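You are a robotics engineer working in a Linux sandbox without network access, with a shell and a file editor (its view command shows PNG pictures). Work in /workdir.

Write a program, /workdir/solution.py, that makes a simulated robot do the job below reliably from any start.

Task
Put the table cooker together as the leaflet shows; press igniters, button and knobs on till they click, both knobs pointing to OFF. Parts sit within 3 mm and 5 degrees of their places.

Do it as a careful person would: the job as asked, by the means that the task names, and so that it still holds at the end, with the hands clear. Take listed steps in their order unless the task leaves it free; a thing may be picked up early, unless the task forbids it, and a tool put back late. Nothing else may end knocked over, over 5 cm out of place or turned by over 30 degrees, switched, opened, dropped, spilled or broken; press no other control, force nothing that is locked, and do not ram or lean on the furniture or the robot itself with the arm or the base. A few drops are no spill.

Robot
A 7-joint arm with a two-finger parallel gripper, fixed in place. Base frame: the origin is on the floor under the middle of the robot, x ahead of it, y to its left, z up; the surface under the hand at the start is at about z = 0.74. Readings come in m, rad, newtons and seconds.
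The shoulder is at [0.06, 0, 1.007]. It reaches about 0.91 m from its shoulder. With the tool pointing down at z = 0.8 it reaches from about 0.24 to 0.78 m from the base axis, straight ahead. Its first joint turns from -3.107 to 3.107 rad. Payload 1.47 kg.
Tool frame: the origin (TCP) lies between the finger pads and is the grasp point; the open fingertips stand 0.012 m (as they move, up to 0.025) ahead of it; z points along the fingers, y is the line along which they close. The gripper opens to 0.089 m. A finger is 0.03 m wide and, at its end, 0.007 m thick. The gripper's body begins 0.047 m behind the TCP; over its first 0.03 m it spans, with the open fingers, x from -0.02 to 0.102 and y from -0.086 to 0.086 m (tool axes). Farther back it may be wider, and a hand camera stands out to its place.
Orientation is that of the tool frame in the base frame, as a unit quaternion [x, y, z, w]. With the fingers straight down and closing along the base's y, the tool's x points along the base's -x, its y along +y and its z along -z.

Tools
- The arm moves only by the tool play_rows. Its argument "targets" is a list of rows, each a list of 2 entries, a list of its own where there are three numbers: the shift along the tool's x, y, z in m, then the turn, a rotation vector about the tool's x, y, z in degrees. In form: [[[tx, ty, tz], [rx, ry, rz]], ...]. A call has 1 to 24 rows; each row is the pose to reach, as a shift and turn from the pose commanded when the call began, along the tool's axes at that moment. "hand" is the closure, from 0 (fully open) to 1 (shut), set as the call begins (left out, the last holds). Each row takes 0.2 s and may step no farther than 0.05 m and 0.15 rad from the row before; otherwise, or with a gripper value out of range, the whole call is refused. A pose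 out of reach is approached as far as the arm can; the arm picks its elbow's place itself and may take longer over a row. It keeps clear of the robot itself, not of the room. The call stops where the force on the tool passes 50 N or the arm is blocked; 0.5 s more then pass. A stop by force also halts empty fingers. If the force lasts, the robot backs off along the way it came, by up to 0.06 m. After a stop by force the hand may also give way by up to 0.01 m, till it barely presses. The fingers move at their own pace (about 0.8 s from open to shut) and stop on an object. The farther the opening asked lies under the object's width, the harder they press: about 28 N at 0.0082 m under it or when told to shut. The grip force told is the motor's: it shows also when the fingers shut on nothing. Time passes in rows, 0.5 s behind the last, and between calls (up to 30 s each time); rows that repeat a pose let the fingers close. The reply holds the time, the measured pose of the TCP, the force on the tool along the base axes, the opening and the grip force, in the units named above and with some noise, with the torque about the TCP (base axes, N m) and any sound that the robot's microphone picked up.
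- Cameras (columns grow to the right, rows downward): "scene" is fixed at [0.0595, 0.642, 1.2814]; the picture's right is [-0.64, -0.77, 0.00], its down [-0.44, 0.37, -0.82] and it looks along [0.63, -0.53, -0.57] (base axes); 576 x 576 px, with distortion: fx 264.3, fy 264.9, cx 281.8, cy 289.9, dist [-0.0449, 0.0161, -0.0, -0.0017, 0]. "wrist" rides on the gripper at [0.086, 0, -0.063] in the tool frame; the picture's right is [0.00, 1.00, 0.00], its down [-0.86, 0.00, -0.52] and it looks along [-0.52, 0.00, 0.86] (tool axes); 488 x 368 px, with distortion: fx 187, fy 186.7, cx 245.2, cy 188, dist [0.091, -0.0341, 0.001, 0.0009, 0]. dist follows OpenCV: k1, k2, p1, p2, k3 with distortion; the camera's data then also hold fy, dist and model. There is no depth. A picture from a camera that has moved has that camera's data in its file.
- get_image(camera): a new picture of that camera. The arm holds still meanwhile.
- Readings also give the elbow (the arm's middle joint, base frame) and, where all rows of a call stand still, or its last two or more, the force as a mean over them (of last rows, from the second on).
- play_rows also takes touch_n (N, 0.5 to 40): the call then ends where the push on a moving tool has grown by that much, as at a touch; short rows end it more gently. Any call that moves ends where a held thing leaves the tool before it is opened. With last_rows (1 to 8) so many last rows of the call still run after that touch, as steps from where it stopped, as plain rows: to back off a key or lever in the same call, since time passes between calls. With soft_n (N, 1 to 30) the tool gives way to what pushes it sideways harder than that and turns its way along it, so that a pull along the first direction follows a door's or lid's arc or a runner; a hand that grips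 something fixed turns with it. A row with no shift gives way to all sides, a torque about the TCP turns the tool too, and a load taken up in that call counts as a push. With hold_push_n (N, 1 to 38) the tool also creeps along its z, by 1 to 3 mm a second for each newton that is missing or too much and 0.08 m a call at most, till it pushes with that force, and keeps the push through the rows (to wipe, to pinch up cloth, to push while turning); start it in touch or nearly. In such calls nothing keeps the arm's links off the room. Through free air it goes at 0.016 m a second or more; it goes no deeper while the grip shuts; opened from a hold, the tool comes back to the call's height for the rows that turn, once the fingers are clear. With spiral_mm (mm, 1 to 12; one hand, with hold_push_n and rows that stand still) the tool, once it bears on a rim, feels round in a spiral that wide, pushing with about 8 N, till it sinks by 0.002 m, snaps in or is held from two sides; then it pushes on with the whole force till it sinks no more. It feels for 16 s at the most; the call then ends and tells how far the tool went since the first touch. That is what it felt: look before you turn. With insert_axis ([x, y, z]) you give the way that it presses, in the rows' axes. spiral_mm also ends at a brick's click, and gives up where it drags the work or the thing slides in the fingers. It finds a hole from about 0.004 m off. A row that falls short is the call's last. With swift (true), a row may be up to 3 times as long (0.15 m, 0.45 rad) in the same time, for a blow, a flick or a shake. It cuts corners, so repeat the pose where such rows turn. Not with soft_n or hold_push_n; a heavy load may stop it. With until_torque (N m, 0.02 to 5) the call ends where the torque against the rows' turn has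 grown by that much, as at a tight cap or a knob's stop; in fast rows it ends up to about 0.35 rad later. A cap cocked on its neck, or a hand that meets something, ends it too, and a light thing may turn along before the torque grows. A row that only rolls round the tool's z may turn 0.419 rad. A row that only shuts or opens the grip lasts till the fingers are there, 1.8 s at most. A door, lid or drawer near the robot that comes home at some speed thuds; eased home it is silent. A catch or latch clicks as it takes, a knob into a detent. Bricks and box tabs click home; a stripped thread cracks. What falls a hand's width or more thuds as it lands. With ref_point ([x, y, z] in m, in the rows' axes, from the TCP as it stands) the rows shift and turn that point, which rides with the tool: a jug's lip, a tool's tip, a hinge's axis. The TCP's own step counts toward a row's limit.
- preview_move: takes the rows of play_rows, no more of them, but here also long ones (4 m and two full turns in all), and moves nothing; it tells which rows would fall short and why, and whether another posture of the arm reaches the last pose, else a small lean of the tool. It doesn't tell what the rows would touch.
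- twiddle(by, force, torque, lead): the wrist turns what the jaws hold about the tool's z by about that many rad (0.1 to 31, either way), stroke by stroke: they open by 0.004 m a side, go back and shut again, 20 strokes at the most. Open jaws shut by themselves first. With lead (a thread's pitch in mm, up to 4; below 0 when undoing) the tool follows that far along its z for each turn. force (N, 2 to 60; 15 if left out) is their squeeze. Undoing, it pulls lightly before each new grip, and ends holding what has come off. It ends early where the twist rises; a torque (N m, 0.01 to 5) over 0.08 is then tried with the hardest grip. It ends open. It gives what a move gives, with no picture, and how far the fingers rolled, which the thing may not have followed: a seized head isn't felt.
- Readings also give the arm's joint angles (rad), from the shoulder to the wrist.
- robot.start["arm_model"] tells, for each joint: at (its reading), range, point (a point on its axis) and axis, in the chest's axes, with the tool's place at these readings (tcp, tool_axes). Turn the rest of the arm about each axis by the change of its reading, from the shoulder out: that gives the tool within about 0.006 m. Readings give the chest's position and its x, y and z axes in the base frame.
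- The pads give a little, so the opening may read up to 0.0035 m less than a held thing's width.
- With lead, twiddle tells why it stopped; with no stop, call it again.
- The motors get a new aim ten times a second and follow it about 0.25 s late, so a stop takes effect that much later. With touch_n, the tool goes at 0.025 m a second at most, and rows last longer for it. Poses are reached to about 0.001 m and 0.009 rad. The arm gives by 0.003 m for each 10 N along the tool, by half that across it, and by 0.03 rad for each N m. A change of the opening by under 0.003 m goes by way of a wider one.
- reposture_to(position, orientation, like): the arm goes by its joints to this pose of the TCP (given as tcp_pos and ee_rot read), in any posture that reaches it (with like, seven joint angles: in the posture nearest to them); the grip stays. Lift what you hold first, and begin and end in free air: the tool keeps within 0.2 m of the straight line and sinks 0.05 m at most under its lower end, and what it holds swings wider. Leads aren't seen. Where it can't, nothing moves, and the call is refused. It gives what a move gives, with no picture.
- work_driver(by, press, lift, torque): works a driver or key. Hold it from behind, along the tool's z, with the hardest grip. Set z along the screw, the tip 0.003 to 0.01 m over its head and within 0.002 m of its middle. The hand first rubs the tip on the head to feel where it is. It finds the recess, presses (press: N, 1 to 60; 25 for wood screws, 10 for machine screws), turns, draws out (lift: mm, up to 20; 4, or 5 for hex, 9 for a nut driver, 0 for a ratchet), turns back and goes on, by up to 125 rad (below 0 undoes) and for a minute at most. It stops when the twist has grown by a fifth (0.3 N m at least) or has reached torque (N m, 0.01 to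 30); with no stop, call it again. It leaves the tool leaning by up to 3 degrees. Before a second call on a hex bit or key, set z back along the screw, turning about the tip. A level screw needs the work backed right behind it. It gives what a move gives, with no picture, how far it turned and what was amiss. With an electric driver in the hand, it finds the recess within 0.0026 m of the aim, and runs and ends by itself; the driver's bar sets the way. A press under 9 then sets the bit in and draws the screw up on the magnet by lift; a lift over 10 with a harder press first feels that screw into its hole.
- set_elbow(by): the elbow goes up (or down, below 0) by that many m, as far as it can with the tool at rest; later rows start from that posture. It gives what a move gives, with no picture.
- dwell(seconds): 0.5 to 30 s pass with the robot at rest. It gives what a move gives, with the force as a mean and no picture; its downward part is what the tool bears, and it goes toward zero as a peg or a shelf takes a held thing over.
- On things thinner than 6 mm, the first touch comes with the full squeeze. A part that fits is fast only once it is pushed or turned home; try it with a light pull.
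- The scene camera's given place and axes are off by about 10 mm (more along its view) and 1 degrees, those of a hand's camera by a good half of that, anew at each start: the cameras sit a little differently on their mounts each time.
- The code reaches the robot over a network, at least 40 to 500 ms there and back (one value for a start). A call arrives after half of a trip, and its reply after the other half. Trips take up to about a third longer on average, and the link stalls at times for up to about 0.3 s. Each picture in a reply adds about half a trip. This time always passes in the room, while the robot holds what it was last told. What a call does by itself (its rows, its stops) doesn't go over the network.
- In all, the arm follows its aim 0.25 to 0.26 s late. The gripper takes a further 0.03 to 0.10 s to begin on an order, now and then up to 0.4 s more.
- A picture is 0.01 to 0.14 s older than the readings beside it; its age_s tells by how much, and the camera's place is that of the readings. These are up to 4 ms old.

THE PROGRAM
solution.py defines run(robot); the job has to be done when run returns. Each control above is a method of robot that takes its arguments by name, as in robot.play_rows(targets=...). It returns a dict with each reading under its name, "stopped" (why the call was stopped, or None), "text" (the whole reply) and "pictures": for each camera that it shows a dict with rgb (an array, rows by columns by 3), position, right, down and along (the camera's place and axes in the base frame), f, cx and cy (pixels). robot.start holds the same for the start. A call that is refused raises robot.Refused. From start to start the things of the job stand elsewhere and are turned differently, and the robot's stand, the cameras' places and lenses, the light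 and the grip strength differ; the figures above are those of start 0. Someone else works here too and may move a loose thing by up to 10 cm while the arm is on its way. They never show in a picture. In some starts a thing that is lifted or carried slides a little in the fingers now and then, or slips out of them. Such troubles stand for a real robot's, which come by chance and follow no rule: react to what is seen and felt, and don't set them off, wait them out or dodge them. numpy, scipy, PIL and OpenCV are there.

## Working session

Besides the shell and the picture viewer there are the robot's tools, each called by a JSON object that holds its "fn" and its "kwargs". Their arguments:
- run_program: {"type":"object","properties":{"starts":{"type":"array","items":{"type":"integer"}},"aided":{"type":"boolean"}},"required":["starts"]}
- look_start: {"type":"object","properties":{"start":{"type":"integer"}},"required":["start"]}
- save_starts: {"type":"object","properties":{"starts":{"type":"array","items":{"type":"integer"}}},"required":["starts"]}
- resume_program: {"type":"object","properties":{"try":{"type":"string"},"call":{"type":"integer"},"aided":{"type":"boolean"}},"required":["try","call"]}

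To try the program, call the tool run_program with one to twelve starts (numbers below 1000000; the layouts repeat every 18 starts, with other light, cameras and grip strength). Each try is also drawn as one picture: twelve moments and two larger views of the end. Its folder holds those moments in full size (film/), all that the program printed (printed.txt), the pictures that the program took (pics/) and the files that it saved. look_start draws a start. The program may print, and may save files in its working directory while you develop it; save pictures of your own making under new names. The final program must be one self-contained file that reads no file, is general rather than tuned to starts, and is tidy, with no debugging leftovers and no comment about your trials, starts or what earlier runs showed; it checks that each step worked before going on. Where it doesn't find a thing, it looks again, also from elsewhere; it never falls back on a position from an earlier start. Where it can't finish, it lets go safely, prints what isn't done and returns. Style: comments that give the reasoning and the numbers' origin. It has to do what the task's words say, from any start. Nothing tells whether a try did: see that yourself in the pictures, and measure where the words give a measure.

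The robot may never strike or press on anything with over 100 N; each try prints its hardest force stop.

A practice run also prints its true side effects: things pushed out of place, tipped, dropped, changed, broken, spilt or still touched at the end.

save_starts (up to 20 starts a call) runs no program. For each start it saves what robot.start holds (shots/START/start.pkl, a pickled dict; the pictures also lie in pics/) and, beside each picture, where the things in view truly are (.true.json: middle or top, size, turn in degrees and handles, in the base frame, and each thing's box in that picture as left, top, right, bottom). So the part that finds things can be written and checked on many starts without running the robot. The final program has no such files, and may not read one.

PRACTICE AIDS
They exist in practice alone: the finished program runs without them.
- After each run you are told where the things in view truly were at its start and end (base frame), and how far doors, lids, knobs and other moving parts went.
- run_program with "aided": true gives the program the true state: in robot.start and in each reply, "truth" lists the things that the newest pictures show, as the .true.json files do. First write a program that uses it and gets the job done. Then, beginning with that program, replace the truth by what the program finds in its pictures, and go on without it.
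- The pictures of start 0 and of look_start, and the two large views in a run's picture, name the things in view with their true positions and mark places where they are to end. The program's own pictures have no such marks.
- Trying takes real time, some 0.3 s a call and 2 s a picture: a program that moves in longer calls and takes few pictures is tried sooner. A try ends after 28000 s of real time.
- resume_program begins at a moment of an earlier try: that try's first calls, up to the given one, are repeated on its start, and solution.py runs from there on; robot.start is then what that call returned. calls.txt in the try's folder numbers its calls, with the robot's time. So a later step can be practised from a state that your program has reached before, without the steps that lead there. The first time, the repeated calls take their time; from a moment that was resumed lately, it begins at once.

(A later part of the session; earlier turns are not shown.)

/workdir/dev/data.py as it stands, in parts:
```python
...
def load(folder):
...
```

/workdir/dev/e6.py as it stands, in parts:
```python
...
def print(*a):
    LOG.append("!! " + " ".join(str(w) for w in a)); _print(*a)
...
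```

{"fn": "run_program", "kwargs": {"starts": [150,155,138,133,134,135,136,139,140]}}

```text
start 150: the program ran to its end; ended at 921 s after 426 calls; force stops 0; side effects: none; picture: runs/027_start150/film.png
truly, at the start (base frame, m): table cooker middle [0.455, -0.166, 0.774], turned -90.0 degrees; drip ring middle [0.54, 0.199, 0.754], turned -90.0 degrees; large burner body middle [0.579, 0.038, 0.761], turned -87.0 degrees; large flame crown middle [0.72, 0.194, 0.746], turned -51.0 degrees; large flame cap middle [0.263, 0.069, 0.752], turned -162.0 degrees; pan support middle [0.354, 0.24, 0.769], turned 10.0 degrees; drip ring middle [0.531, -0.571, 0.754], turned 113.0 degrees; small burner body middle [0.751, -0.406, 0.753], turned -150.0 degrees; small flame crown middle [0.286, -0.27, 0.746], turned -98.0 degrees; small flame cap middle [0.272, -0.191, 0.746], turned 53.0 degrees; pan support middle [0.36, -0.531, 0.769], turned -78.0 degrees; igniter middle [0.507, 0.292, 0.745], turned -175.0 degrees; gas knob middle [0.405, 0.098, 0.759], turned -45.0 degrees; igniter middle [0.385, -0.371, 0.758], turned -7.0 degrees; gas knob middle [0.469, -0.375, 0.759], turned 151.0 degrees; spark button middle [0.409, -0.407, 0.755], turned 109.0 degrees
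truly, at the end (base frame, m): table cooker middle [0.455, -0.166, 0.774], turned -90.0 degrees; drip ring middle [0.47, -0.08, 0.795], turned -120.0 degrees; large burner body middle [0.47, -0.081, 0.799], turned -101.0 degrees; large flame crown middle [0.47, -0.081, 0.814], turned -81.0 degrees; large flame cap middle [0.471, -0.081, 0.82], turned 81.0 degrees; pan support middle [0.47, -0.082, 0.813], turned 0.0 degrees; drip ring middle [0.471, -0.25, 0.795], turned -142.0 degrees; small burner body middle [0.47, -0.251, 0.799], turned -164.0 degrees; small flame crown middle [0.47, -0.252, 0.814], turned -112.0 degrees; small flame cap middle [0.469, -0.252, 0.82], turned 68.0 degrees; pan support middle [0.471, -0.251, 0.813], turned 0.0 degrees; igniter middle [0.442, -0.251, 0.797], turned -69.0 degrees; gas knob middle [0.366, -0.081, 0.811], turned -90.0 degrees; gas knob middle [0.366, -0.251, 0.811], turned -90.0 degrees; spark button middle [0.366, -0.166, 0.808], turned 125.0 degrees; yellow prep board middle [0.445, -0.481, 0.747], turned -90.0 degrees
large flame cap: there is no clear way for the arm
large flame cap: there is no clear way for the arm
The cooker is assembled.
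calls 426 time 920.7 1507 cpu 234

start 155: the program ran to its end; ended at 812 s after 437 calls; force stops 0; side effects: none; picture: runs/027_start155/film.png
truly, at the start (base frame, m): table cooker middle [0.505, 0.234, 0.774], turned -90.0 degrees; drip ring middle [0.626, 0.605, 0.754], turned 124.0 degrees; large burner body middle [0.648, 0.482, 0.761], turned -106.0 degrees; large flame crown middle [0.553, 0.464, 0.754], turned -90.0 degrees; large flame cap middle [0.467, 0.464, 0.754], turned -90.0 degrees; pan support middle [0.401, 0.7, 0.765], turned 162.0 degrees; drip ring middle [0.675, -0.166, 0.754], turned -26.0 degrees; small burner body middle [0.598, -0.041, 0.761], turned 13.0 degrees; small flame crown middle [0.329, 0.196, 0.746], turned -167.0 degrees; small flame cap middle [0.54, -0.034, 0.754], turned 97.0 degrees; pan support middle [0.441, -0.15, 0.769], turned 177.0 degrees; igniter middle [0.525, 0.69, 0.745], turned -5.0 degrees; gas knob middle [0.322, 0.357, 0.751], turned -78.0 degrees; igniter middle [0.637, -0.068, 0.758], turned -95.0 degrees; gas knob middle [0.333, -0.188, 0.759], turned -120.0 degrees; spark button middle [0.343, 0.275, 0.747], turned 118.0 degrees
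truly, at the end (base frame, m): table cooker middle [0.505, 0.234, 0.774], turned -90.0 degrees; drip ring middle [0.519, 0.318, 0.795], turned 139.0 degrees; large burner body middle [0.52, 0.319, 0.799], turned -121.0 degrees; large flame crown middle [0.52, 0.319, 0.814], turned -105.0 degrees; large flame cap middle [0.521, 0.319, 0.82], turned -106.0 degrees; pan support middle [0.521, 0.318, 0.813], turned 90.0 degrees; drip ring middle [0.519, 0.149, 0.795], turned 4.0 degrees; small burner body middle [0.52, 0.149, 0.799], turned 28.0 degrees; small flame crown middle [0.52, 0.149, 0.814], turned -158.0 degrees; small flame cap middle [0.519, 0.148, 0.82], turned 112.0 degrees; pan support middle [0.52, 0.148, 0.813], turned -180.0 degrees; gas knob middle [0.416, 0.319, 0.811], turned -90.0 degrees; igniter middle [0.491, 0.319, 0.797], turned -95.0 degrees; gas knob middle [0.416, 0.149, 0.811], turned -90.0 degrees; spark button middle [0.416, 0.234, 0.808], turned 147.0 degrees; table cooker leaflet middle [0.795, 0.21, 0.873], turned -92.0 degrees
small flame crown: the small flame crown was no longer where it had been seen
The cooker is assembled.
calls 437 time 812.4 1435 cpu 223

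start 138: the program ran to its end; ended at 895 s after 429 calls; force stops 0; side effects: none; picture: runs/027_start138/film.png
truly, at the start (base frame, m): table cooker middle [0.505, 0.134, 0.774], turned -90.0 degrees; drip ring middle [0.621, 0.585, 0.754], turned 154.0 degrees; large burner body middle [0.729, 0.442, 0.753], turned -178.0 degrees; large flame crown middle [0.502, 0.543, 0.754], turned -88.0 degrees; large flame cap middle [0.467, 0.364, 0.754], turned -90.0 degrees; pan support middle [0.379, 0.496, 0.769], turned 13.0 degrees; drip ring middle [0.574, -0.319, 0.753], turned 167.0 degrees; small burner body middle [0.607, -0.07, 0.761], turned -90.0 degrees; small flame crown middle [0.317, -0.183, 0.753], turned 111.0 degrees; small flame cap middle [0.404, -0.179, 0.754], turned -57.0 degrees; pan support middle [0.4, -0.317, 0.765], turned -23.0 degrees; igniter middle [0.605, 0.43, 0.758], turned -3.0 degrees; gas knob middle [0.344, 0.366, 0.759], turned -108.0 degrees; igniter middle [0.315, 0.098, 0.75], turned 118.0 degrees; gas knob middle [0.761, -0.134, 0.751], turned -42.0 degrees; spark button middle [0.348, 0.204, 0.747], turned -120.0 degrees
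truly, at the end (base frame, m): table cooker middle [0.505, 0.134, 0.774], turned -90.0 degrees; drip ring middle [0.52, 0.048, 0.795], turned 64.0 degrees; large burner body middle [0.519, 0.219, 0.799], turned 166.0 degrees; large flame crown middle [0.518, 0.219, 0.814], turned -104.0 degrees; large flame cap middle [0.518, 0.219, 0.82], turned -105.0 degrees; pan support middle [0.52, 0.22, 0.813], turned 0.0 degrees; drip ring middle [0.519, 0.219, 0.795], turned -133.0 degrees; small burner body middle [0.52, 0.049, 0.799], turned -45.0 degrees; small flame crown middle [0.521, 0.049, 0.814], turned 111.0 degrees; small flame cap middle [0.52, 0.049, 0.82], turned -25.0 degrees; pan support middle [0.521, 0.05, 0.813], turned 0.0 degrees; igniter middle [0.491, 0.049, 0.797], turned -48.0 degrees; gas knob middle [0.416, 0.219, 0.811], turned -90.0 degrees; gas knob middle [0.416, 0.049, 0.811], turned -90.0 degrees; spark button middle [0.416, 0.134, 0.808], turned -90.0 degrees; table cooker leaflet middle [0.792, 0.133, 0.873], turned -88.0 degrees
right drip ring: the small burner body was no longer where it had been seen
large burner body: the fingers closed to 0 mm instead of 42 mm
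The cooker is assembled.
calls 429 time 894.8 1406 cpu 195

start 133: the program ran to its end; ended at 660 s after 386 calls; force stops 0; side effects: none; picture: runs/027_start133/film.png
truly, at the start (base frame, m): table cooker middle [0.368, 0.416, 0.774], turned -45.0 degrees; drip ring middle [0.11, 0.746, 0.754], turned -174.0 degrees; large burner body middle [0.149, 0.341, 0.753], turned 153.0 degrees; large flame crown middle [0.219, 0.621, 0.754], turned -151.0 degrees; large flame cap middle [0.117, 0.523, 0.754], turned 135.0 degrees; pan support middle [-0.02, 0.597, 0.765], turned 35.0 degrees; drip ring middle [0.745, 0.159, 0.754], turned 146.0 degrees; small burner body middle [0.721, 0.38, 0.753], turned 55.0 degrees; small flame crown middle [0.343, 0.204, 0.746], turned -125.0 degrees; small flame cap middle [0.482, 0.195, 0.754], turned 46.0 degrees; pan support middle [0.581, 0.053, 0.769], turned 67.0 degrees; gas knob middle [0.065, 0.44, 0.755], turned 32.0 degrees; igniter middle [0.239, 0.301, 0.75], turned -61.0 degrees; gas knob middle [0.558, 0.296, 0.759], turned 172.0 degrees; spark button middle [0.3, 0.244, 0.747], turned 166.0 degrees; yellow prep board middle [0.584, 0.187, 0.747], turned -45.0 degrees
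truly, at the end (base frame, m): table cooker middle [0.368, 0.416, 0.774], turned -45.0 degrees; drip ring middle [0.319, 0.486, 0.795], turned -113.0 degrees; large burner body middle [0.319, 0.487, 0.799], turned 135.0 degrees; large flame crown middle [0.318, 0.487, 0.814], turned -167.0 degrees; large flame cap middle [0.318, 0.488, 0.82], turned 104.0 degrees; pan support middle [0.32, 0.488, 0.813], turned -45.0 degrees; drip ring middle [0.438, 0.366, 0.795], turned -125.0 degrees; small flame crown middle [0.439, 0.366, 0.814], turned -110.0 degrees; small flame cap middle [0.438, 0.367, 0.82], turned 62.0 degrees; pan support middle [0.44, 0.367, 0.813], turned 135.0 degrees; igniter middle [0.419, 0.347, 0.797], turned -117.0 degrees; gas knob middle [0.245, 0.414, 0.811], turned -45.0 degrees; gas knob middle [0.365, 0.293, 0.811], turned -45.0 degrees; spark button middle [0.305, 0.353, 0.808], turned 166.0 degrees; table cooker leaflet middle [0.563, 0.626, 0.873], turned -42.0 degrees; yellow prep board middle [0.584, 0.187, 0.747], turned -45.0 degrees
The cooker is assembled.
calls 386 time 660.3 1213 cpu 178

start 134: the program ran to its end; ended at 809 s after 428 calls; force stops 0; side effects: none; picture: runs/027_start134/film.png
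truly, at the start (base frame, m): table cooker middle [0.455, 0.134, 0.774], turned -90.0 degrees; drip ring middle [0.54, 0.499, 0.754], turned -90.0 degrees; large burner body middle [0.701, 0.423, 0.753], turned -53.0 degrees; large flame crown middle [0.503, 0.364, 0.754], turned -90.0 degrees; large flame cap middle [0.584, 0.349, 0.754], turned 88.0 degrees; pan support middle [0.336, 0.587, 0.765], turned -9.0 degrees; drip ring middle [0.588, -0.238, 0.754], turned -144.0 degrees; small burner body middle [0.534, -0.083, 0.761], turned 33.0 degrees; small flame crown middle [0.29, 0.097, 0.746], turned -152.0 degrees; small flame cap middle [0.258, -0.204, 0.747], turned -159.0 degrees; pan support middle [0.397, -0.319, 0.765], turned 95.0 degrees; igniter middle [0.291, 0.183, 0.75], turned 55.0 degrees; gas knob middle [0.297, 0.239, 0.751], turned 114.0 degrees; igniter middle [0.261, -0.139, 0.75], turned -160.0 degrees; gas knob middle [0.355, -0.107, 0.759], turned 145.0 degrees; spark button middle [0.601, -0.109, 0.755], turned 113.0 degrees
truly, at the end (base frame, m): table cooker middle [0.454, 0.134, 0.774], turned -90.0 degrees; drip ring middle [0.47, 0.219, 0.795], turned -120.0 degrees; large burner body middle [0.47, 0.219, 0.799], turned -96.0 degrees; large flame crown middle [0.469, 0.219, 0.814], turned -104.0 degrees; large flame cap middle [0.468, 0.219, 0.82], turned 87.0 degrees; pan support middle [0.471, 0.219, 0.813], turned -90.0 degrees; drip ring middle [0.47, 0.049, 0.795], turned -115.0 degrees; small burner body middle [0.47, 0.049, 0.799], turned 47.0 degrees; small flame crown middle [0.471, 0.049, 0.814], turned -166.0 degrees; small flame cap middle [0.471, 0.049, 0.82], turned -157.0 degrees; pan support middle [0.471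, 0.049, 0.813], turned -180.0 degrees; gas knob middle [0.365, 0.219, 0.811], turned -90.0 degrees; igniter middle [0.441, 0.049, 0.797], turned -159.0 degrees; gas knob middle [0.365, 0.049, 0.811], turned -90.0 degrees; spark button middle [0.365, 0.134, 0.808], turned 157.0 degrees; table cooker leaflet middle [0.742, 0.127, 0.873], turned -88.0 degrees
The cooker is assembled.
calls 428 time 808.7 1399 cpu 184

start 135: the program ran to its end; ended at 949 s after 552 calls; force stops 0; side effects: none; picture: runs/027_start135/film.png
truly, at the start (base frame, m): table cooker middle [0.505, 0.134, 0.774], turned -90.0 degrees; drip ring middle [0.599, 0.586, 0.753], turned -76.0 degrees; large burner body middle [0.546, 0.418, 0.761], turned 153.0 degrees; large flame crown middle [0.374, 0.4, 0.754], turned 9.0 degrees; large flame cap middle [0.452, 0.391, 0.754], turned 179.0 degrees; pan support middle [0.434, 0.54, 0.769], turned -10.0 degrees; drip ring middle [0.582, -0.246, 0.754], turned -87.0 degrees; small burner body middle [0.619, -0.132, 0.761], turned 110.0 degrees; small flame crown middle [0.711, -0.145, 0.746], turned -74.0 degrees; small flame cap middle [0.484, -0.181, 0.754], turned 174.0 degrees; pan support middle [0.354, -0.303, 0.765], turned -162.0 degrees; gas knob middle [0.333, 0.225, 0.751], turned -39.0 degrees; igniter middle [0.348, -0.188, 0.758], turned -97.0 degrees; gas knob middle [0.554, -0.118, 0.759], turned 59.0 degrees; spark button middle [0.623, -0.316, 0.755], turned -76.0 degrees; yellow prep board middle [0.485, -0.202, 0.747], turned -87.0 degrees
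truly, at the end (base frame, m): table cooker middle [0.505, 0.134, 0.774], turned -90.0 degrees; drip ring middle [0.52, 0.219, 0.795], turned -92.0 degrees; large burner body middle [0.519, 0.219, 0.799], turned 164.0 degrees; large flame crown middle [0.52, 0.218, 0.814], turned -7.0 degrees; large flame cap middle [0.52, 0.218, 0.82], turned 163.0 degrees; pan support middle [0.52, 0.22, 0.813], turned -90.0 degrees; drip ring middle [0.519, 0.049, 0.795], turned -57.0 degrees; small burner body middle [0.519, 0.049, 0.799], turned 125.0 degrees; small flame crown middle [0.519, 0.049, 0.814], turned -59.0 degrees; small flame cap middle [0.519, 0.048, 0.82], turned -156.0 degrees; pan support middle [0.52, 0.049, 0.813], turned -90.0 degrees; igniter middle [0.491, 0.219, 0.797], turned 56.0 degrees; gas knob middle [0.415, 0.219, 0.811], turned -90.0 degrees; gas knob middle [0.416, 0.049, 0.811], turned -90.0 degrees; spark button middle [0.416, 0.134, 0.808], turned -10.0 degrees; table cooker leaflet middle [0.796, 0.164, 0.873], turned -89.0 degrees
large burner body: it slipped out of the fingers
right gas knob: its mark is at the other end
right gas knob: its mark is at the other end
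spark button: it didn't go into its place
The cooker is assembled.
calls 552 time 948.6 1651 cpu 266

start 136: the program ran to its end; ended at 716 s after 410 calls; force stops 0; side effects: none; picture: runs/027_start136/film.png
truly, at the start (base frame, m): table cooker middle [0.455, 0.034, 0.774], turned -90.0 degrees; drip ring middle [0.591, 0.483, 0.753], turned 3.0 degrees; large burner body middle [0.447, 0.42, 0.761], turned 3.0 degrees; large flame crown middle [0.68, 0.363, 0.746], turned -98.0 degrees; large flame cap middle [0.287, 0.14, 0.746], turned -2.0 degrees; pan support middle [0.298, 0.427, 0.765], turned 109.0 degrees; drip ring middle [0.606, -0.354, 0.754], turned 89.0 degrees; small burner body middle [0.671, -0.248, 0.753], turned 13.0 degrees; small flame crown middle [0.284, -0.053, 0.746], turned 156.0 degrees; small flame cap middle [0.417, -0.196, 0.754], turned -90.0 degrees; pan support middle [0.383, -0.375, 0.769], turned -21.0 degrees; igniter middle [0.357, 0.242, 0.758], turned -10.0 degrees; gas knob middle [0.254, 0.222, 0.751], turned -65.0 degrees; igniter middle [0.238, -0.229, 0.75], turned 148.0 degrees; gas knob middle [0.528, -0.248, 0.759], turned -66.0 degrees; spark button middle [0.325, -0.193, 0.755], turned -123.0 degrees
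truly, at the end (base frame, m): table cooker middle [0.455, 0.034, 0.774], turned -90.0 degrees; drip ring middle [0.47, 0.118, 0.795], turned -54.0 degrees; large burner body middle [0.47, 0.119, 0.799], turned -60.0 degrees; large flame crown middle [0.47, 0.119, 0.814], turned -84.0 degrees; large flame cap middle [0.47, 0.119, 0.82], turned -4.0 degrees; pan support middle [0.47, -0.052, 0.813], turned 90.0 degrees; drip ring middle [0.469, -0.052, 0.795], turned 119.0 degrees; small burner body middle [0.469, -0.051, 0.799], turned 27.0 degrees; small flame crown middle [0.469, -0.052, 0.814], turned 170.0 degrees; small flame cap middle [0.469, -0.052, 0.82], turned -60.0 degrees; pan support middle [0.471, 0.119, 0.813], turned 0.0 degrees; igniter middle [0.441, 0.119, 0.797], turned -84.0 degrees; gas knob middle [0.366, 0.119, 0.811], turned -90.0 degrees; igniter middle [0.441, -0.051, 0.797], turned -168.0 degrees; gas knob middle [0.366, -0.051, 0.811], turned -90.0 degrees; spark button middle [0.366, 0.034, 0.808], turned -94.0 degrees
large burner body: it slipped out of the fingers
The cooker is assembled.
calls 410 time 716.1 1320 cpu 225

start 139: the program ran to its end; ended at 735 s after 428 calls; force stops 0; side effects: none; picture: runs/027_start139/film.png
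truly, at the start (base frame, m): table cooker middle [0.505, 0.234, 0.774], turned -90.0 degrees; drip ring middle [0.644, 0.639, 0.754], turned -51.0 degrees; large burner body middle [0.659, 0.499, 0.761], turned 154.0 degrees; large flame crown middle [0.553, 0.464, 0.754], turned -90.0 degrees; large flame cap middle [0.467, 0.464, 0.754], turned -90.0 degrees; pan support middle [0.387, 0.632, 0.769], turned 151.0 degrees; drip ring middle [0.661, -0.2, 0.752], turned -131.0 degrees; small burner body middle [0.632, -0.078, 0.761], turned -89.0 degrees; small flame crown middle [0.76, -0.056, 0.746], turned -140.0 degrees; small flame cap middle [0.325, 0.078, 0.746], turned -37.0 degrees; pan support middle [0.427, -0.153, 0.769], turned -94.0 degrees; igniter middle [0.384, 0.488, 0.758], turned -34.0 degrees; gas knob middle [0.307, 0.359, 0.751], turned -179.0 degrees; igniter middle [0.314, -0.19, 0.75], turned 178.0 degrees; gas knob middle [0.348, 0.188, 0.751], turned 66.0 degrees; spark button middle [0.328, 0.238, 0.747], turned -74.0 degrees
truly, at the end (base frame, m): table cooker middle [0.505, 0.234, 0.774], turned -90.0 degrees; drip ring middle [0.52, 0.32, 0.795], turned -48.0 degrees; large burner body middle [0.52, 0.319, 0.799], turned 148.0 degrees; large flame crown middle [0.52, 0.319, 0.814], turned -105.0 degrees; large flame cap middle [0.52, 0.319, 0.82], turned -108.0 degrees; pan support middle [0.52, 0.319, 0.813], turned 90.0 degrees; drip ring middle [0.519, 0.149, 0.795], turned -70.0 degrees; small burner body middle [0.52, 0.149, 0.799], turned -59.0 degrees; small flame crown middle [0.52, 0.149, 0.814], turned -80.0 degrees; small flame cap middle [0.521, 0.148, 0.82], turned 23.0 degrees; pan support middle [0.52, 0.149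, 0.813], turned -90.0 degrees; igniter middle [0.491, 0.319, 0.797], turned -94.0 degrees; gas knob middle [0.416, 0.319, 0.811], turned -90.0 degrees; gas knob middle [0.416, 0.149, 0.811], turned -90.0 degrees; spark button middle [0.416, 0.234, 0.808], turned -75.0 degrees; table cooker leaflet middle [0.802, 0.224, 0.873], turned -88.0 degrees
right drip ring: it slipped out of the fingers
large burner body: it slipped out of the fingers
small flame crown: there is no clear way for the arm
The cooker is assembled.
calls 428 time 735.2 1343 cpu 225

start 140: the program ran to its end; ended at 731 s after 372 calls; force stops 0; side effects: none; picture: runs/027_start140/film.png
truly, at the start (base frame, m): table cooker middle [0.455, 0.134, 0.774], turned -90.0 degrees; drip ring middle [0.54, 0.499, 0.754], turned -90.0 degrees; large burner body middle [0.683, 0.392, 0.753], turned -27.0 degrees; large flame crown middle [0.663, 0.516, 0.746], turned 71.0 degrees; large flame cap middle [0.49, 0.363, 0.754], turned -25.0 degrees; pan support middle [0.31, 0.582, 0.765], turned -153.0 degrees; drip ring middle [0.62, -0.28, 0.753], turned 95.0 degrees; small burner body middle [0.689, -0.171, 0.753], turned -105.0 degrees; small flame crown middle [0.369, -0.173, 0.754], turned 36.0 degrees; small flame cap middle [0.57, -0.122, 0.754], turned 28.0 degrees; pan support middle [0.392, -0.297, 0.769], turned -83.0 degrees; igniter middle [0.28, 0.11, 0.75], turned 112.0 degrees; gas knob middle [0.571, 0.39, 0.759], turned 64.0 degrees; igniter middle [0.258, -0.193, 0.75], turned 143.0 degrees; gas knob middle [0.275, -0.041, 0.756], turned -12.0 degrees; spark button middle [0.325, -0.089, 0.755], turned 14.0 degrees
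truly, at the end (base frame, m): table cooker middle [0.455, 0.134, 0.774], turned -90.0 degrees; drip ring middle [0.47, 0.22, 0.795], turned -119.0 degrees; large burner body middle [0.469, 0.219, 0.799], turned -28.0 degrees; large flame crown middle [0.469, 0.22, 0.814], turned 85.0 degrees; large flame cap middle [0.469, 0.219, 0.82], turned -54.0 degrees; pan support middle [0.47, 0.221, 0.813], turned -180.0 degrees; drip ring middle [0.47, 0.05, 0.795], turned 126.0 degrees; small burner body middle [0.47, 0.05, 0.799], turned -90.0 degrees; small flame crown middle [0.47, 0.049, 0.814], turned 66.0 degrees; small flame cap middle [0.471, 0.049, 0.82], turned 42.0 degrees; pan support middle [0.471, 0.049, 0.813], turned 0.0 degrees; gas knob middle [0.366, 0.219, 0.811], turned -90.0 degrees; igniter middle [0.441, 0.049, 0.797], turned 158.0 degrees; gas knob middle [0.366, 0.049, 0.811], turned -90.0 degrees; spark button middle [0.366, 0.134, 0.808], turned 59.0 degrees; table cooker leaflet middle [0.754, 0.114, 0.873], turned -85.0 degrees
The cooker is assembled.
calls 372 time 730.6 1258 cpu 178
```

```bash
cd /workdir/runs; grep -n -B6 -A12 '!! large flame cap' 027_start150/log.txt | cut -c1-200; echo ------; grep -n -B8 -A14 '!! right gas\|!! spark' 027_start135/log.txt | cut -c1-200
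```

```text
75-[256 p54 t602] in hand [0.63 0.48] [ 0.1  0.2 -0.2] [ 0.1 -0.4  0. ] 0.3
76-[256 p54 t602] cooker [-0.6 -0.4  0. ] 0.93
77-[259 p54 t606] over [0.1 0.2 0.1] [0.2 0.2 0.3]
78-[260 p54 t609] touch 0.0 drop 0.0 False
79-[264 p55 t613] seated [ 0.1 -1.5  0. ] [-0.  0.  0.] [0.66 0.67 0.66] 
80-[264 p55 t613] large flame cap direct R 0.27 tilt 23 lean 11 20 roll -0.1 0.1 [ 0.47  -0.081  0.814]
81:!! large flame cap: there is no clear way for the arm
82-[264 p55 t613] large flame cap direct R 0.27 tilt 23 lean 3 20 roll 0.3 0.1 [ 0.47  -0.081  0.814]
83:!! large flame cap: there is no clear way for the arm
84-[264 p55 t613] large flame cap direct R 0.27 tilt 23 lean 15 30 roll -2.4 -0.8 [ 0.47  -0.081  0.814]
85-[267 p56 t630] hover [ 0.1 -0.  -0.4] 23 0.76 0.76 3
86-[271 p56 t638] grip 58.1 57.6 [ 0.4 -0.2 -0.5] [-0.3, -0.3, 0.8]
87-[277 p57 t650] in hand [0.83 0.66] [1.  0.1 0.5] [-0.1 -0.  -0. ] 1.1
88-[277 p57 t650] cooker [ 0.1 -0.3  0. ] 0.94
89-[282 p57 t657] over [ 0.  -0.7  0.2] [-0.3  0.1  0.1]
90-[283 p57 t659] touch 1.3 drop 1.0 False
91-[287 p58 t663] seated [ 1.1  0.7 -0. ] [ 0. -0.  0.] [0.8  0.8  0.78] 
92-[287 p58 t663] small flame cap direct R 0.33 tilt 0 lean 0 0 roll 0.1 -0.0 [ 0.47  -0.251  0.814]
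93-[289 p59 t673] hover [-0.1 -0.  -0. ] 0 0.84 0.81 3
94-[297 p59 t686] grip 45.5 45.6 [-0.3  0.4  0.1] [0.4, -1.4, -0.8]
95-[301 p60 t692] in hand [0.8  0.65] [-0.5  0.3 -0.3] [-0.2 -0.9 -0. ] 0.7
------
115-[361 p66 t616] over [-0.8  0.5 -0.4] [-0.1 -0.3 -0.1]
116-[362 p66 t618] touch 9.0 drop 0.0 False
117-[363 p66 t622] spiral [-0.6 -0.3  0.2] True stopped in row 4: it sank and bears again, or is held from t
118-[367 p67 t625] seated [-1.2 -0.5  0. ] [ 0.   0.  -0.7] [0.75 0.71 0.7 ] 1.58
119-[367 p67 t625] right gas knob direct R 0.57 tilt 0 lean 0 0 roll -1.2 1.7 [0.416 0.049 0.8  ]
120-[369 p68 t630] hover [-1.3  1.5 -0. ] 0 0.47 0.45 3
121-[376 p68 t637] grip 29.9 29.4 [-0.3  0.  -0.4] [0.0, 0.1, 0.4]
122-[381 p69 t646] in hand [0.71 0.58] [-0.7  0.3 -0.1] [-0.2 -1.6  0.1] 1.0
123:!! right gas knob: its mark is at the other end
124-[383 p69 t657] set down 3.0 0.0
125-[392 p72 t670] cooker [ 0.2 -0.3 -0. ] 0.94
126-[392 p72 t670] review right drip ring 3
127-[392 p72 t670] seated [-0.5 -0.4  0.1] [-0.  0. -0.] [0.71 0.74 0.74] 
128-[392 p72 t670] review small burner body 0
129-[392 p72 t670] review small flame crown 0
130-[392 p72 t670] review small flame cap 3
131-[392 p72 t670] seated [-1.2 -0.4  0. ] [ 0.  0. -0.] [0.62 0.65 0.66] 
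132-[392 p72 t670] review right pan support 3
133-[392 p72 t670] seated [-0.5 -0.4 -0.1] [ 0.  -0.   0.2] [0.79 0.79 0.79] 
134-[398 p75 t683] fallen [([0.487, -0.143, 0.758], 0, 177, np.float64(0.6))]
135-[398 p75 t683] right gas knob direct R 0.51 tilt 0 lean 0 0 roll -0.0 1.7 [0.416 0.049 0.8  ]
136-[400 p76 t694] hover [-0.1  0.1 -0. ] 0 0.6 0.64 3
137-[407 p76 t702] grip 30.2 29.4 [ 0.3  0.6 -0.5] [-0.3, 0.9, 0.3]
138-[411 p77 t708] in hand [0.73 0.6 ] [-0.6  0.3 -0.1] [-0.1 -0.7  0.1] 0.8
139:!! right gas knob: its mark is at the other end
140-[413 p77 t720] set down 0.3 0.0
141-[423 p80 t734] cooker [ 0.4 -0.6 -0. ] 0.95
142-[423 p80 t734] review right drip ring 3
143-[423 p80 t734] seated [-0.5 -0.7  0.1] [-0.  0. -0.] [0.7  0.72 0.72] 
144-[423 p80 t734] review small burner body 0
145-[423 p80 t734] review small flame crown 0
146-[423 p80 t734] review small flame cap 3
147-[423 p80 t734] seated [-1.1 -0.6  0. ] [-0.  0. -0.] [0.67 0.67 0.69] 
148-[423 p80 t734] review right pan support 3
149-[423 p80 t734] seated [-0.7 -0.6 -0.1] [ 0.  -0.   0.2] [0.76 0.76 0.76] 
150-[429 p83 t746] fallen [([0.506, -0.208, 0.758], 0, -116, np.float64(0.55))]
151-[429 p83 t746] right gas knob direct R 0.55 tilt 0 lean 20 20 roll -1.6 0.2 [0.416 0.049 0.8  ]
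152-[433 p84 t762] hover [ 0.1 -0.1  0. ] 0 0.55 0.54 3
153-[437 p84 t768] grip 12.0 11.2 [0.4 0.2 0.4] [0.1, 0.2, 0.9]
--
173-[488 p89 t837] push [ 1.8 -0.1  3.4] False [-0.6, 0.3, 2.8]
174-[489 p89 t839] pull [ 0.2 -0.2  8.5] 
175-[492 p90 t843] in hand [0.39 0.24] [0.5 0.1 0.2] [-0.1 -1.  -0. ] 0.5
176-[492 p90 t843] cooker [-0.3 -0.7  0. ] 0.9
177-[497 p90 t847] over [ 0.3  0.7 -0.5] [-0.1 -0.2 -0.1]
178-[498 p90 t850] touch 3.7 drop 0.0 False
179-[499 p90 t852] push [0.8 0.4 3.6] False [-0.1, 0.1, 1.2]
180-[500 p90 t854] pull [-0.7  0.5  9.3] 
181:!! spark button: it didn't go into its place
182-[503 p90 t868] set down 3.8 0.0
183-[512 p93 t881] fallen [([0.432, -0.218, 0.755], 0, -69, np.float64(0.81))]
184-[512 p93 t881] spark button direct R 0.48 tilt 0 lean 0 0 roll 0.5 0.1 [0.416 0.134 0.8  ]
185-[514 p94 t892] hover [-0.  -0.1 -0. ] 0 0.81 0.79 3
186-[520 p94 t898] grip 19.5 19.8 [0.3 0.3 0.2] [-0.1, 0.1, 0.4]
187-[524 p95 t906] in hand [0.55 0.46] [-0.7  0.1 -0.6] [ 0.1 -1.4  0. ] 1.0
188-[524 p95 t906] cooker [ 0.1 -0.7  0. ] 0.89
189-[529 p95 t910] over [ 0.4  0.  -0.4] [ 0.1  0.  -0.3]
190-[530 p95 t912] touch 2.2 drop 0.0 False
191-[531 p95 t915] push [-0.1  0.1 -0.3] True [-7.9, -6.8, 14.7]
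192-[537 p96 t920] seated [-0.7  0.4  0. ] [ 0. -0. -0.] [0.82 0.81 0.81] 
193-[544 p99 t931] cooker [-0.5 -0.6  0. ] 0.91
194-[544 p99 t931] review left drip ring 3
195-[544 p99 t931] seated [ 0.4 -0.2  0.2] [-0. -0. -0.] [0.7  0.71 0.71] 
```

```bash
cd /workdir/runs; grep -n -B6 -A8 '!! ' 027_start138/log.txt | cut -c1-200; echo ------; grep -n -B6 -A8 '!! small' 027_start139/log.txt | cut -c1-200; grep -h "heard\|stop:" 027_*/log.txt | cut -c1-200
```

```text
23-[101 p29 t265] in hand [0.86 0.68] [ 0.2  0.1 -0.8] [-0.1  0.5 -0.1] 0.9
24-[101 p29 t265] cooker [ 0.5 -0.5  0. ] 0.78
25-[106 p29 t272] over [0.2 1.  0.7] [-0.4  0.  -0.2]
26-[107 p29 t275] touch 6.2 drop 6.0 False
27-[111 p30 t279] seated [0.3 0.5 0. ] [-0.  0. -0.] [0.68 0.74 0.74] 
28-[111 p30 t279] right drip ring direct R 0.85 tilt 10 lean 33 40 roll -0.0 -0.7 [0.52  0.05  0.788]
29:!! right drip ring: the small burner body was no longer where it had been seen
30-[119 p34 t296] right drip ring direct R 0.85 tilt 10 lean 31 40 roll -0.5 0.6 [0.52  0.05  0.788]
31-[121 p35 t316] hover [ 0.6 -0.4  1.1] 10 0.47 0.58 2
32-[127 p35 t326] grip 21.1 25.5 [ 0.4  0.1 -0.4] [-0.5, 0.3, 0.1]
33-[133 p36 t338] in hand [0.82 0.62] [-0.2  0.3 -0.7] [-1.   2.4 -0.2] 1.8
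34-[133 p36 t338] cooker [-0.1 -1.   0. ] 0.8
35-[138 p36 t346] over [-0.1 -0.2  0.3] [-0.  -0.   0.2]
36-[139 p36 t348] touch 7.9 drop 8.0 False
37-[143 p37 t352] seated [ 1.3 -0.1  0. ] [-1.8 -0.6 -0. ] [0.64 0.75 0.81] 
38-[143 p37 t352] large burner body direct R 0.85 tilt 0 lean 30 30 roll 0.1 0.5 [0.52  0.22  0.785]
39-[144 p37 t358] untwist [ 2.6  0.7 -2.5  2.4  0.4  1.3 -0.4]
40-[145 p37 t363] untwisted [ 0.3 -0.5  0.   2.4  0.   1.2 -0. ]
41-[147 p38 t367] hover [-0.3 -0.1  0. ] 0 0.67 0.68 2
42-[151 p38 t375] grip 0.0 41.8 [-0.2  0.  -0.1] [0.6, -0.5, 0.7]
43:!! large burner body: the fingers closed to 0 mm instead of 42 mm
44-[160 p41 t393] large burner body direct R 0.86 tilt 0 lean 40 40 roll -0.5 -0.5 [0.52  0.22  0.785]
45-[162 p42 t410] hover [ 0.3 -0.2  0. ] 0 0.82 0.77 3
46-[169 p42 t422] grip 41.9 41.8 [-0.1 -0.6  0.3] [-0.5, -0.4, -0.3]
47-[173 p43 t429] in hand [0.87 0.71] [ 1.   0.3 -1. ] [0.1 0.7 0.1] 1.4
48-[173 p43 t429] cooker [ 0.4 -0.2  0. ] 0.88
49-[176 p43 t434] over [ 0.  -0.   0.1] [ 0.1 -0.  -0. ]
50-[177 p43 t438] touch 4.7 drop 0.0 False
51-[182 p44 t444] seated [0.2 0.3 0. ] [-0.  0. -0.] [0.68 0.71 0.71] 
--
149-[428 p81 t890] review small burner body 0
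150-[428 p81 t890] review small flame crown 0
151-[428 p81 t890] review small flame cap 3
152-[428 p81 t890] seated [ 0.5 -0.2  0. ] [ 0.  0. -0.] [0.61 0.64 0.71] 
153-[428 p81 t890] review right pan support 3
154-[428 p81 t890] seated [0.8 1.  0.3] [0.1 0.  0.1] [0.79 0.79 0.78] 
155:!! The cooker is assembled.
------
71-[232 p50 t453] in hand [0.57 0.37] [-0.1  0.1 -0. ] [ 0.1 -0.4  0. ] 0.2
72-[232 p50 t453] cooker [ 0.2 -0.2  0. ] 0.91
73-[237 p50 t457] over [-0.9 -0.   0.1] [ 0.1 -0.1  0.1]
74-[238 p50 t460] touch 0.1 drop 0.0 False
75-[242 p51 t463] seated [-0.   0.2  0. ] [-0.  0. -0.] [0.52 0.57 0.55] 
76-[242 p51 t463] small flame crown direct R 0.76 tilt 0 lean 0 0 roll -0.6 0.1 [0.52  0.149 0.808]
77:!! small flame crown: there is no clear way for the arm
78-[242 p51 t463] small flame crown direct R 0.76 tilt 0 lean 0 0 roll 0.7 0.1 [0.52  0.149 0.808]
79-[244 p52 t476] hover [-0.3  0.1  0. ] 0 0.59 0.66 2
80-[248 p52 t482] grip 43.6 44.0 [-0.2 -0.6  0. ] [0.4, 0.2, 0.1]
81-[252 p53 t488] in hand [0.55 0.4 ] [-0.3  0.1 -0.2] [ 0.  -0.2  0. ] 0.4
82-[252 p53 t488] cooker [ 0.  -0.1  0. ] 0.94
83-[257 p53 t492] over [0.1 0.2 0.5] [ 0.  -0.1  0.1]
84-[258 p53 t495] touch 0.0 drop 0.0 False
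85-[262 p54 t498] seated [-0.6 -0.4  0. ] [ 0. -0. -0.] [0.64 0.65 0.64] 
[153 p34 t302] stop: stopped in row 3: the held thing left the tool; the commanded pose is now the measured one
[143 p35 t293] stop: stopped in row 2: the held thing left the tool; the commanded pose is now the measured one
[127 p32 t255] stop: stopped in row 2: the held thing left the tool; the commanded pose is now the measured one
[165 p39 t327] stop: stopped in row 2: the held thing left the tool; the commanded pose is now the measured one
```

```bash
cd /workdir/runs; sed -n 152,182p 027_start135/log.txt | cut -c1-200; cat /tmp/q.py; cat /workdir/dev/data.py | head -70
```

```text
[433 p84 t762] hover [ 0.1 -0.1  0. ] 0 0.55 0.54 3
[437 p84 t768] grip 12.0 11.2 [0.4 0.2 0.4] [0.1, 0.2, 0.9]
[442 p85 t775] in hand [0.61 0.44] [0.  0.4 0.1] [0.4 1.8 0.1] 0.6
[442 p85 t775] cooker [ 0.1 -0.4  0. ] 0.91
[447 p85 t779] over [ 0.7 -0.2  0.9] [-0.1 -0.3  0. ]
[448 p85 t781] touch 8.1 drop 0.0 False
[449 p85 t783] spiral [-0.4 -0.3  0.5] True stopped in row 4: it sank and bears again, or is held from t
[453 p86 t786] seated [ 0.1 -0.3  0. ] [-0.   0.   1.7] [0.71 0.74 0.79] 1.32
[453 p86 t786] spark button direct R 0.7 tilt 0 lean 0 0 roll 0.0 0.1 [0.416 0.134 0.8  ]
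[456 p87 t795] hover [ 0.3  0.2 -0. ] 0 0.75 0.77 3
[466 p87 t806] grip 20.1 19.8 [-0.2 -0.6 -0.8] [0.0, -0.5, 1.5]
[470 p88 t813] in hand [0.43 0.29] [0.9 0.1 0.3] [-0.1 -0.7 -0. ] 0.9
[470 p88 t813] cooker [-0.3 -0.7  0. ] 0.78
[475 p88 t817] over [-0.4  0.   0. ] [ 0.  -0.3  0.2]
[476 p88 t820] touch 3.9 drop 0.0 False
[477 p88 t822] push [0.5 0.6 3.6] False [0.0, -0.7, 2.2]
[478 p88 t824] pull [-0.3  1.   8.9] 
[481 p89 t828] in hand [0.42 0.18] [0.4 0.2 0.2] [-0.1 -1.  -0. ] 0.4
[481 p89 t828] cooker [-0.3 -0.7  0. ] 0.87
[486 p89 t832] over [-0.1  1.2  0.3] [ 0.   0.  -0.1]
[487 p89 t835] touch 3.6 drop 0.0 False
[488 p89 t837] push [ 1.8 -0.1  3.4] False [-0.6, 0.3, 2.8]
[489 p89 t839] pull [ 0.2 -0.2  8.5] 
[492 p90 t843] in hand [0.39 0.24] [0.5 0.1 0.2] [-0.1 -1.  -0. ] 0.5
[492 p90 t843] cooker [-0.3 -0.7  0. ] 0.9
[497 p90 t847] over [ 0.3  0.7 -0.5] [-0.1 -0.2 -0.1]
[498 p90 t850] touch 3.7 drop 0.0 False
[499 p90 t852] push [0.8 0.4 3.6] False [-0.1, 0.1, 1.2]
[500 p90 t854] pull [-0.7  0.5  9.3] 
!! spark button: it didn't go into its place
[503 p90 t868] set down 3.8 0.0
import pickle,numpy as np,sys
d=pickle.load(open('/workdir/runs/'+sys.argv[1]+'/rec.pkl','rb'))
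seen=set(); a,b=int(sys.argv[3]),int(sys.argv[4]); out={}
for n,T in d['truth']:
    if a<=n<=b:
        out[n]=[(t['centre'],t['tilt']) for t in T if t['name']==sys.argv[2]] or out.get(n)
last=None
for n,v in out.items():
    if v and v!=last: print(n,v); last=v
from sol import *
import pickle, glob, os, time
def runs():
    return {int(d.split('start')[1]):d for d in sorted(glob.glob('/workdir/runs/00[67]_start*'))}
def merged_truth(d):
    out=[]
    for T in [d['start'].get('truth') or []]+[t for _,t in d['truth']]:
        for t in T:
            if not any(o['name']==t['name'] and norm(np.array(o['centre'])-t['centre'])<0.003 for o in out): out.append(t)
    return out
def load(folder):
    d=pickle.load(open(folder+'/rec.pkl','rb')); mount=Mount(d['start'])
    views=[View(r['picture'],mount,r['reply']) if r['wrist'] else View(r['picture']) for r in d['rec']]
    first=[View(d['start']['pictures']['scene']),View(d['start']['pictures']['wrist'],mount,d['start'])]
    cache=folder+'/cal.pkl'
    if os.path.exists(cache): mount.reported,mount.bias,mount.error,cooker=pickle.load(open(cache,'rb'))
    else:
        cooker=calibrate(mount,[v for v in views if v.mount][:6],spot_cooker(first,0.8)[0]); pickle.dump((mount.reported,mount.bias,mount.error,cooker),open(cache,'wb'))
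    for v in views+first: v.update()
    sc=[]
    for view in [v for v in views if v.mount][:6]:
        points, tangents, _ = seen_edges(COOKER, cooker, view, ())
        offsets, good = find_edges(view, *image_normals(view, view.camera.inverse() @ cooker, points, tangents), 2); sc+=list(np.abs(offsets[good]))
    mount.slack=np.clip(2*np.percentile(sc,80),SLACK,1.1)
    return d,mount,first,views,cooker,merged_truth(d) if 'truth' in d else []
def setup(folder):
    d,mount,first,views,cooker,T=load(folder)
    table=Table(); table.cooker=Body(COOKER,cooker); table.frame=cooker; table.z=cooker.p[2]-COOKER_HEIGHT
    cache=folder+'/tab.pkl'
    if os.path.exists(cache): L,table.grey,B=pickle.load(open(cache,'rb'))
    else:
        table.leaflet=Body(LEAFLET,spot_leaflet(first+views[:6],cooker)); fit_leaflet(views[:15],table); L=table.leaflet.pose
        table.grey=table_grey(views[6:15],table); B=[b.pose for b in find_boards(views[6:15],table)]
        pickle.dump((L,table.grey,B),open(cache,'wb'))
    table.leaflet=Body(LEAFLET,L); table.boards=[Body(BOARD,b) for b in B]
    return d,mount,views,table,T
```

```bash
cd /workdir/dev; export OMP_NUM_THREADS=1 OPENBLAS_NUM_THREADS=1; cat > /tmp/b1.py <<'EOF'
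import pickle,numpy as np,cv2
d=pickle.load(open('/workdir/runs/027_start135/rec.pkl','rb'))
for s in d['states']:
    if 474<=s[0]<=478 or 497<=s[0]<=500 or 529<=s[0]<=531:
        o=s[4]; print(s[0],s[1],s[2],{k:v for k,v in s[3].items() if k!='targets'},o['time_s'],o['tcp_pos'],o['ft_force'],o['width'],o['stopped'],o['heard'])
R=d['rec']
ims=[cv2.resize(R[i]['rgb'][130:368,125:365],None,fx=2,fy=2,interpolation=cv2.INTER_CUBIC) for i in (67,68,75,76,84,86,87,94)]
cv2.imwrite('/tmp/o.png',np.vstack([np.hstack(ims[:4]),np.hstack(ims[4:])])[...,::-1])
EOF
PYTHONPATH=.:$PYTHONPATH python3 /tmp/b1.py
```

```text
474 play_rows 1 {} 816.4 [0.4157, 0.1343, 0.8427] [-0.9, 0.0, -0.1] 0.0201 None None
475 play_rows 1 {} 817.2 [0.4157, 0.1342, 0.8426] [0.6, -0.4, -0.6] 0.0201 None None
476 play_rows 11 {'touch_n': 3} 819.5 [0.4155, 0.1346, 0.8335] [0.0, 0.9, 0.6] 0.0201 stopped in row 9: the force on the tool changed by as much as was asked; the commanded pose now lies on the row's line, as far along as the tool got None
477 play_rows 10 {'touch_n': 20} 822.3 [0.4166, 0.1348, 0.8332] [0.0, -0.7, 2.2] 0.0196 stopped in row 10: the force on the tool changed by as much as was asked; the commanded pose now lies on the row's line, as far along as the tool got None
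478 play_rows 6 {'touch_n': 5} 824.0 [0.4158, 0.1352, 0.8385] [0.6, -0.4, 0.3] 0.0196 None None
497 play_rows 1 {} 847.2 [0.4164, 0.1349, 0.8421] [0.6, -0.5, 0.3] 0.0196 None None
498 play_rows 10 {'touch_n': 3} 849.6 [0.4162, 0.1358, 0.8333] [0.0, 0.4, 0.7] 0.0201 stopped in row 9: the force on the tool changed by as much as was asked; the commanded pose now lies on the row's line, as far along as the tool got None
499 play_rows 10 {'touch_n': 20} 852.4 [0.4169, 0.1346, 0.8332] [-0.1, 0.1, 1.2] 0.0196 stopped in row 10: the force on the tool changed by as much as was asked; the commanded pose now lies on the row's line, as far along as the tool got None
500 play_rows 6 {'touch_n': 5} 854.1 [0.4154, 0.1347, 0.8389] [0.1, -0.5, 0.6] 0.0196 None None
529 play_rows 1 {} 910.1 [0.4169, 0.1343, 0.8412] [-0.6, -0.2, 1.0] 0.0195 None None
530 play_rows 10 {'touch_n': 3} 912.5 [0.4164, 0.1346, 0.8308] [-0.2, -1.9, -0.8] 0.0195 stopped in row 10: the force on the tool changed by as much as was asked; the commanded pose now lies on the row's line, as far along as the tool got None
531 play_rows 9 {'touch_n': 20} 914.9 [0.4164, 0.1344, 0.8283] [-7.9, -6.8, 14.7] 0.0195 None snap
```

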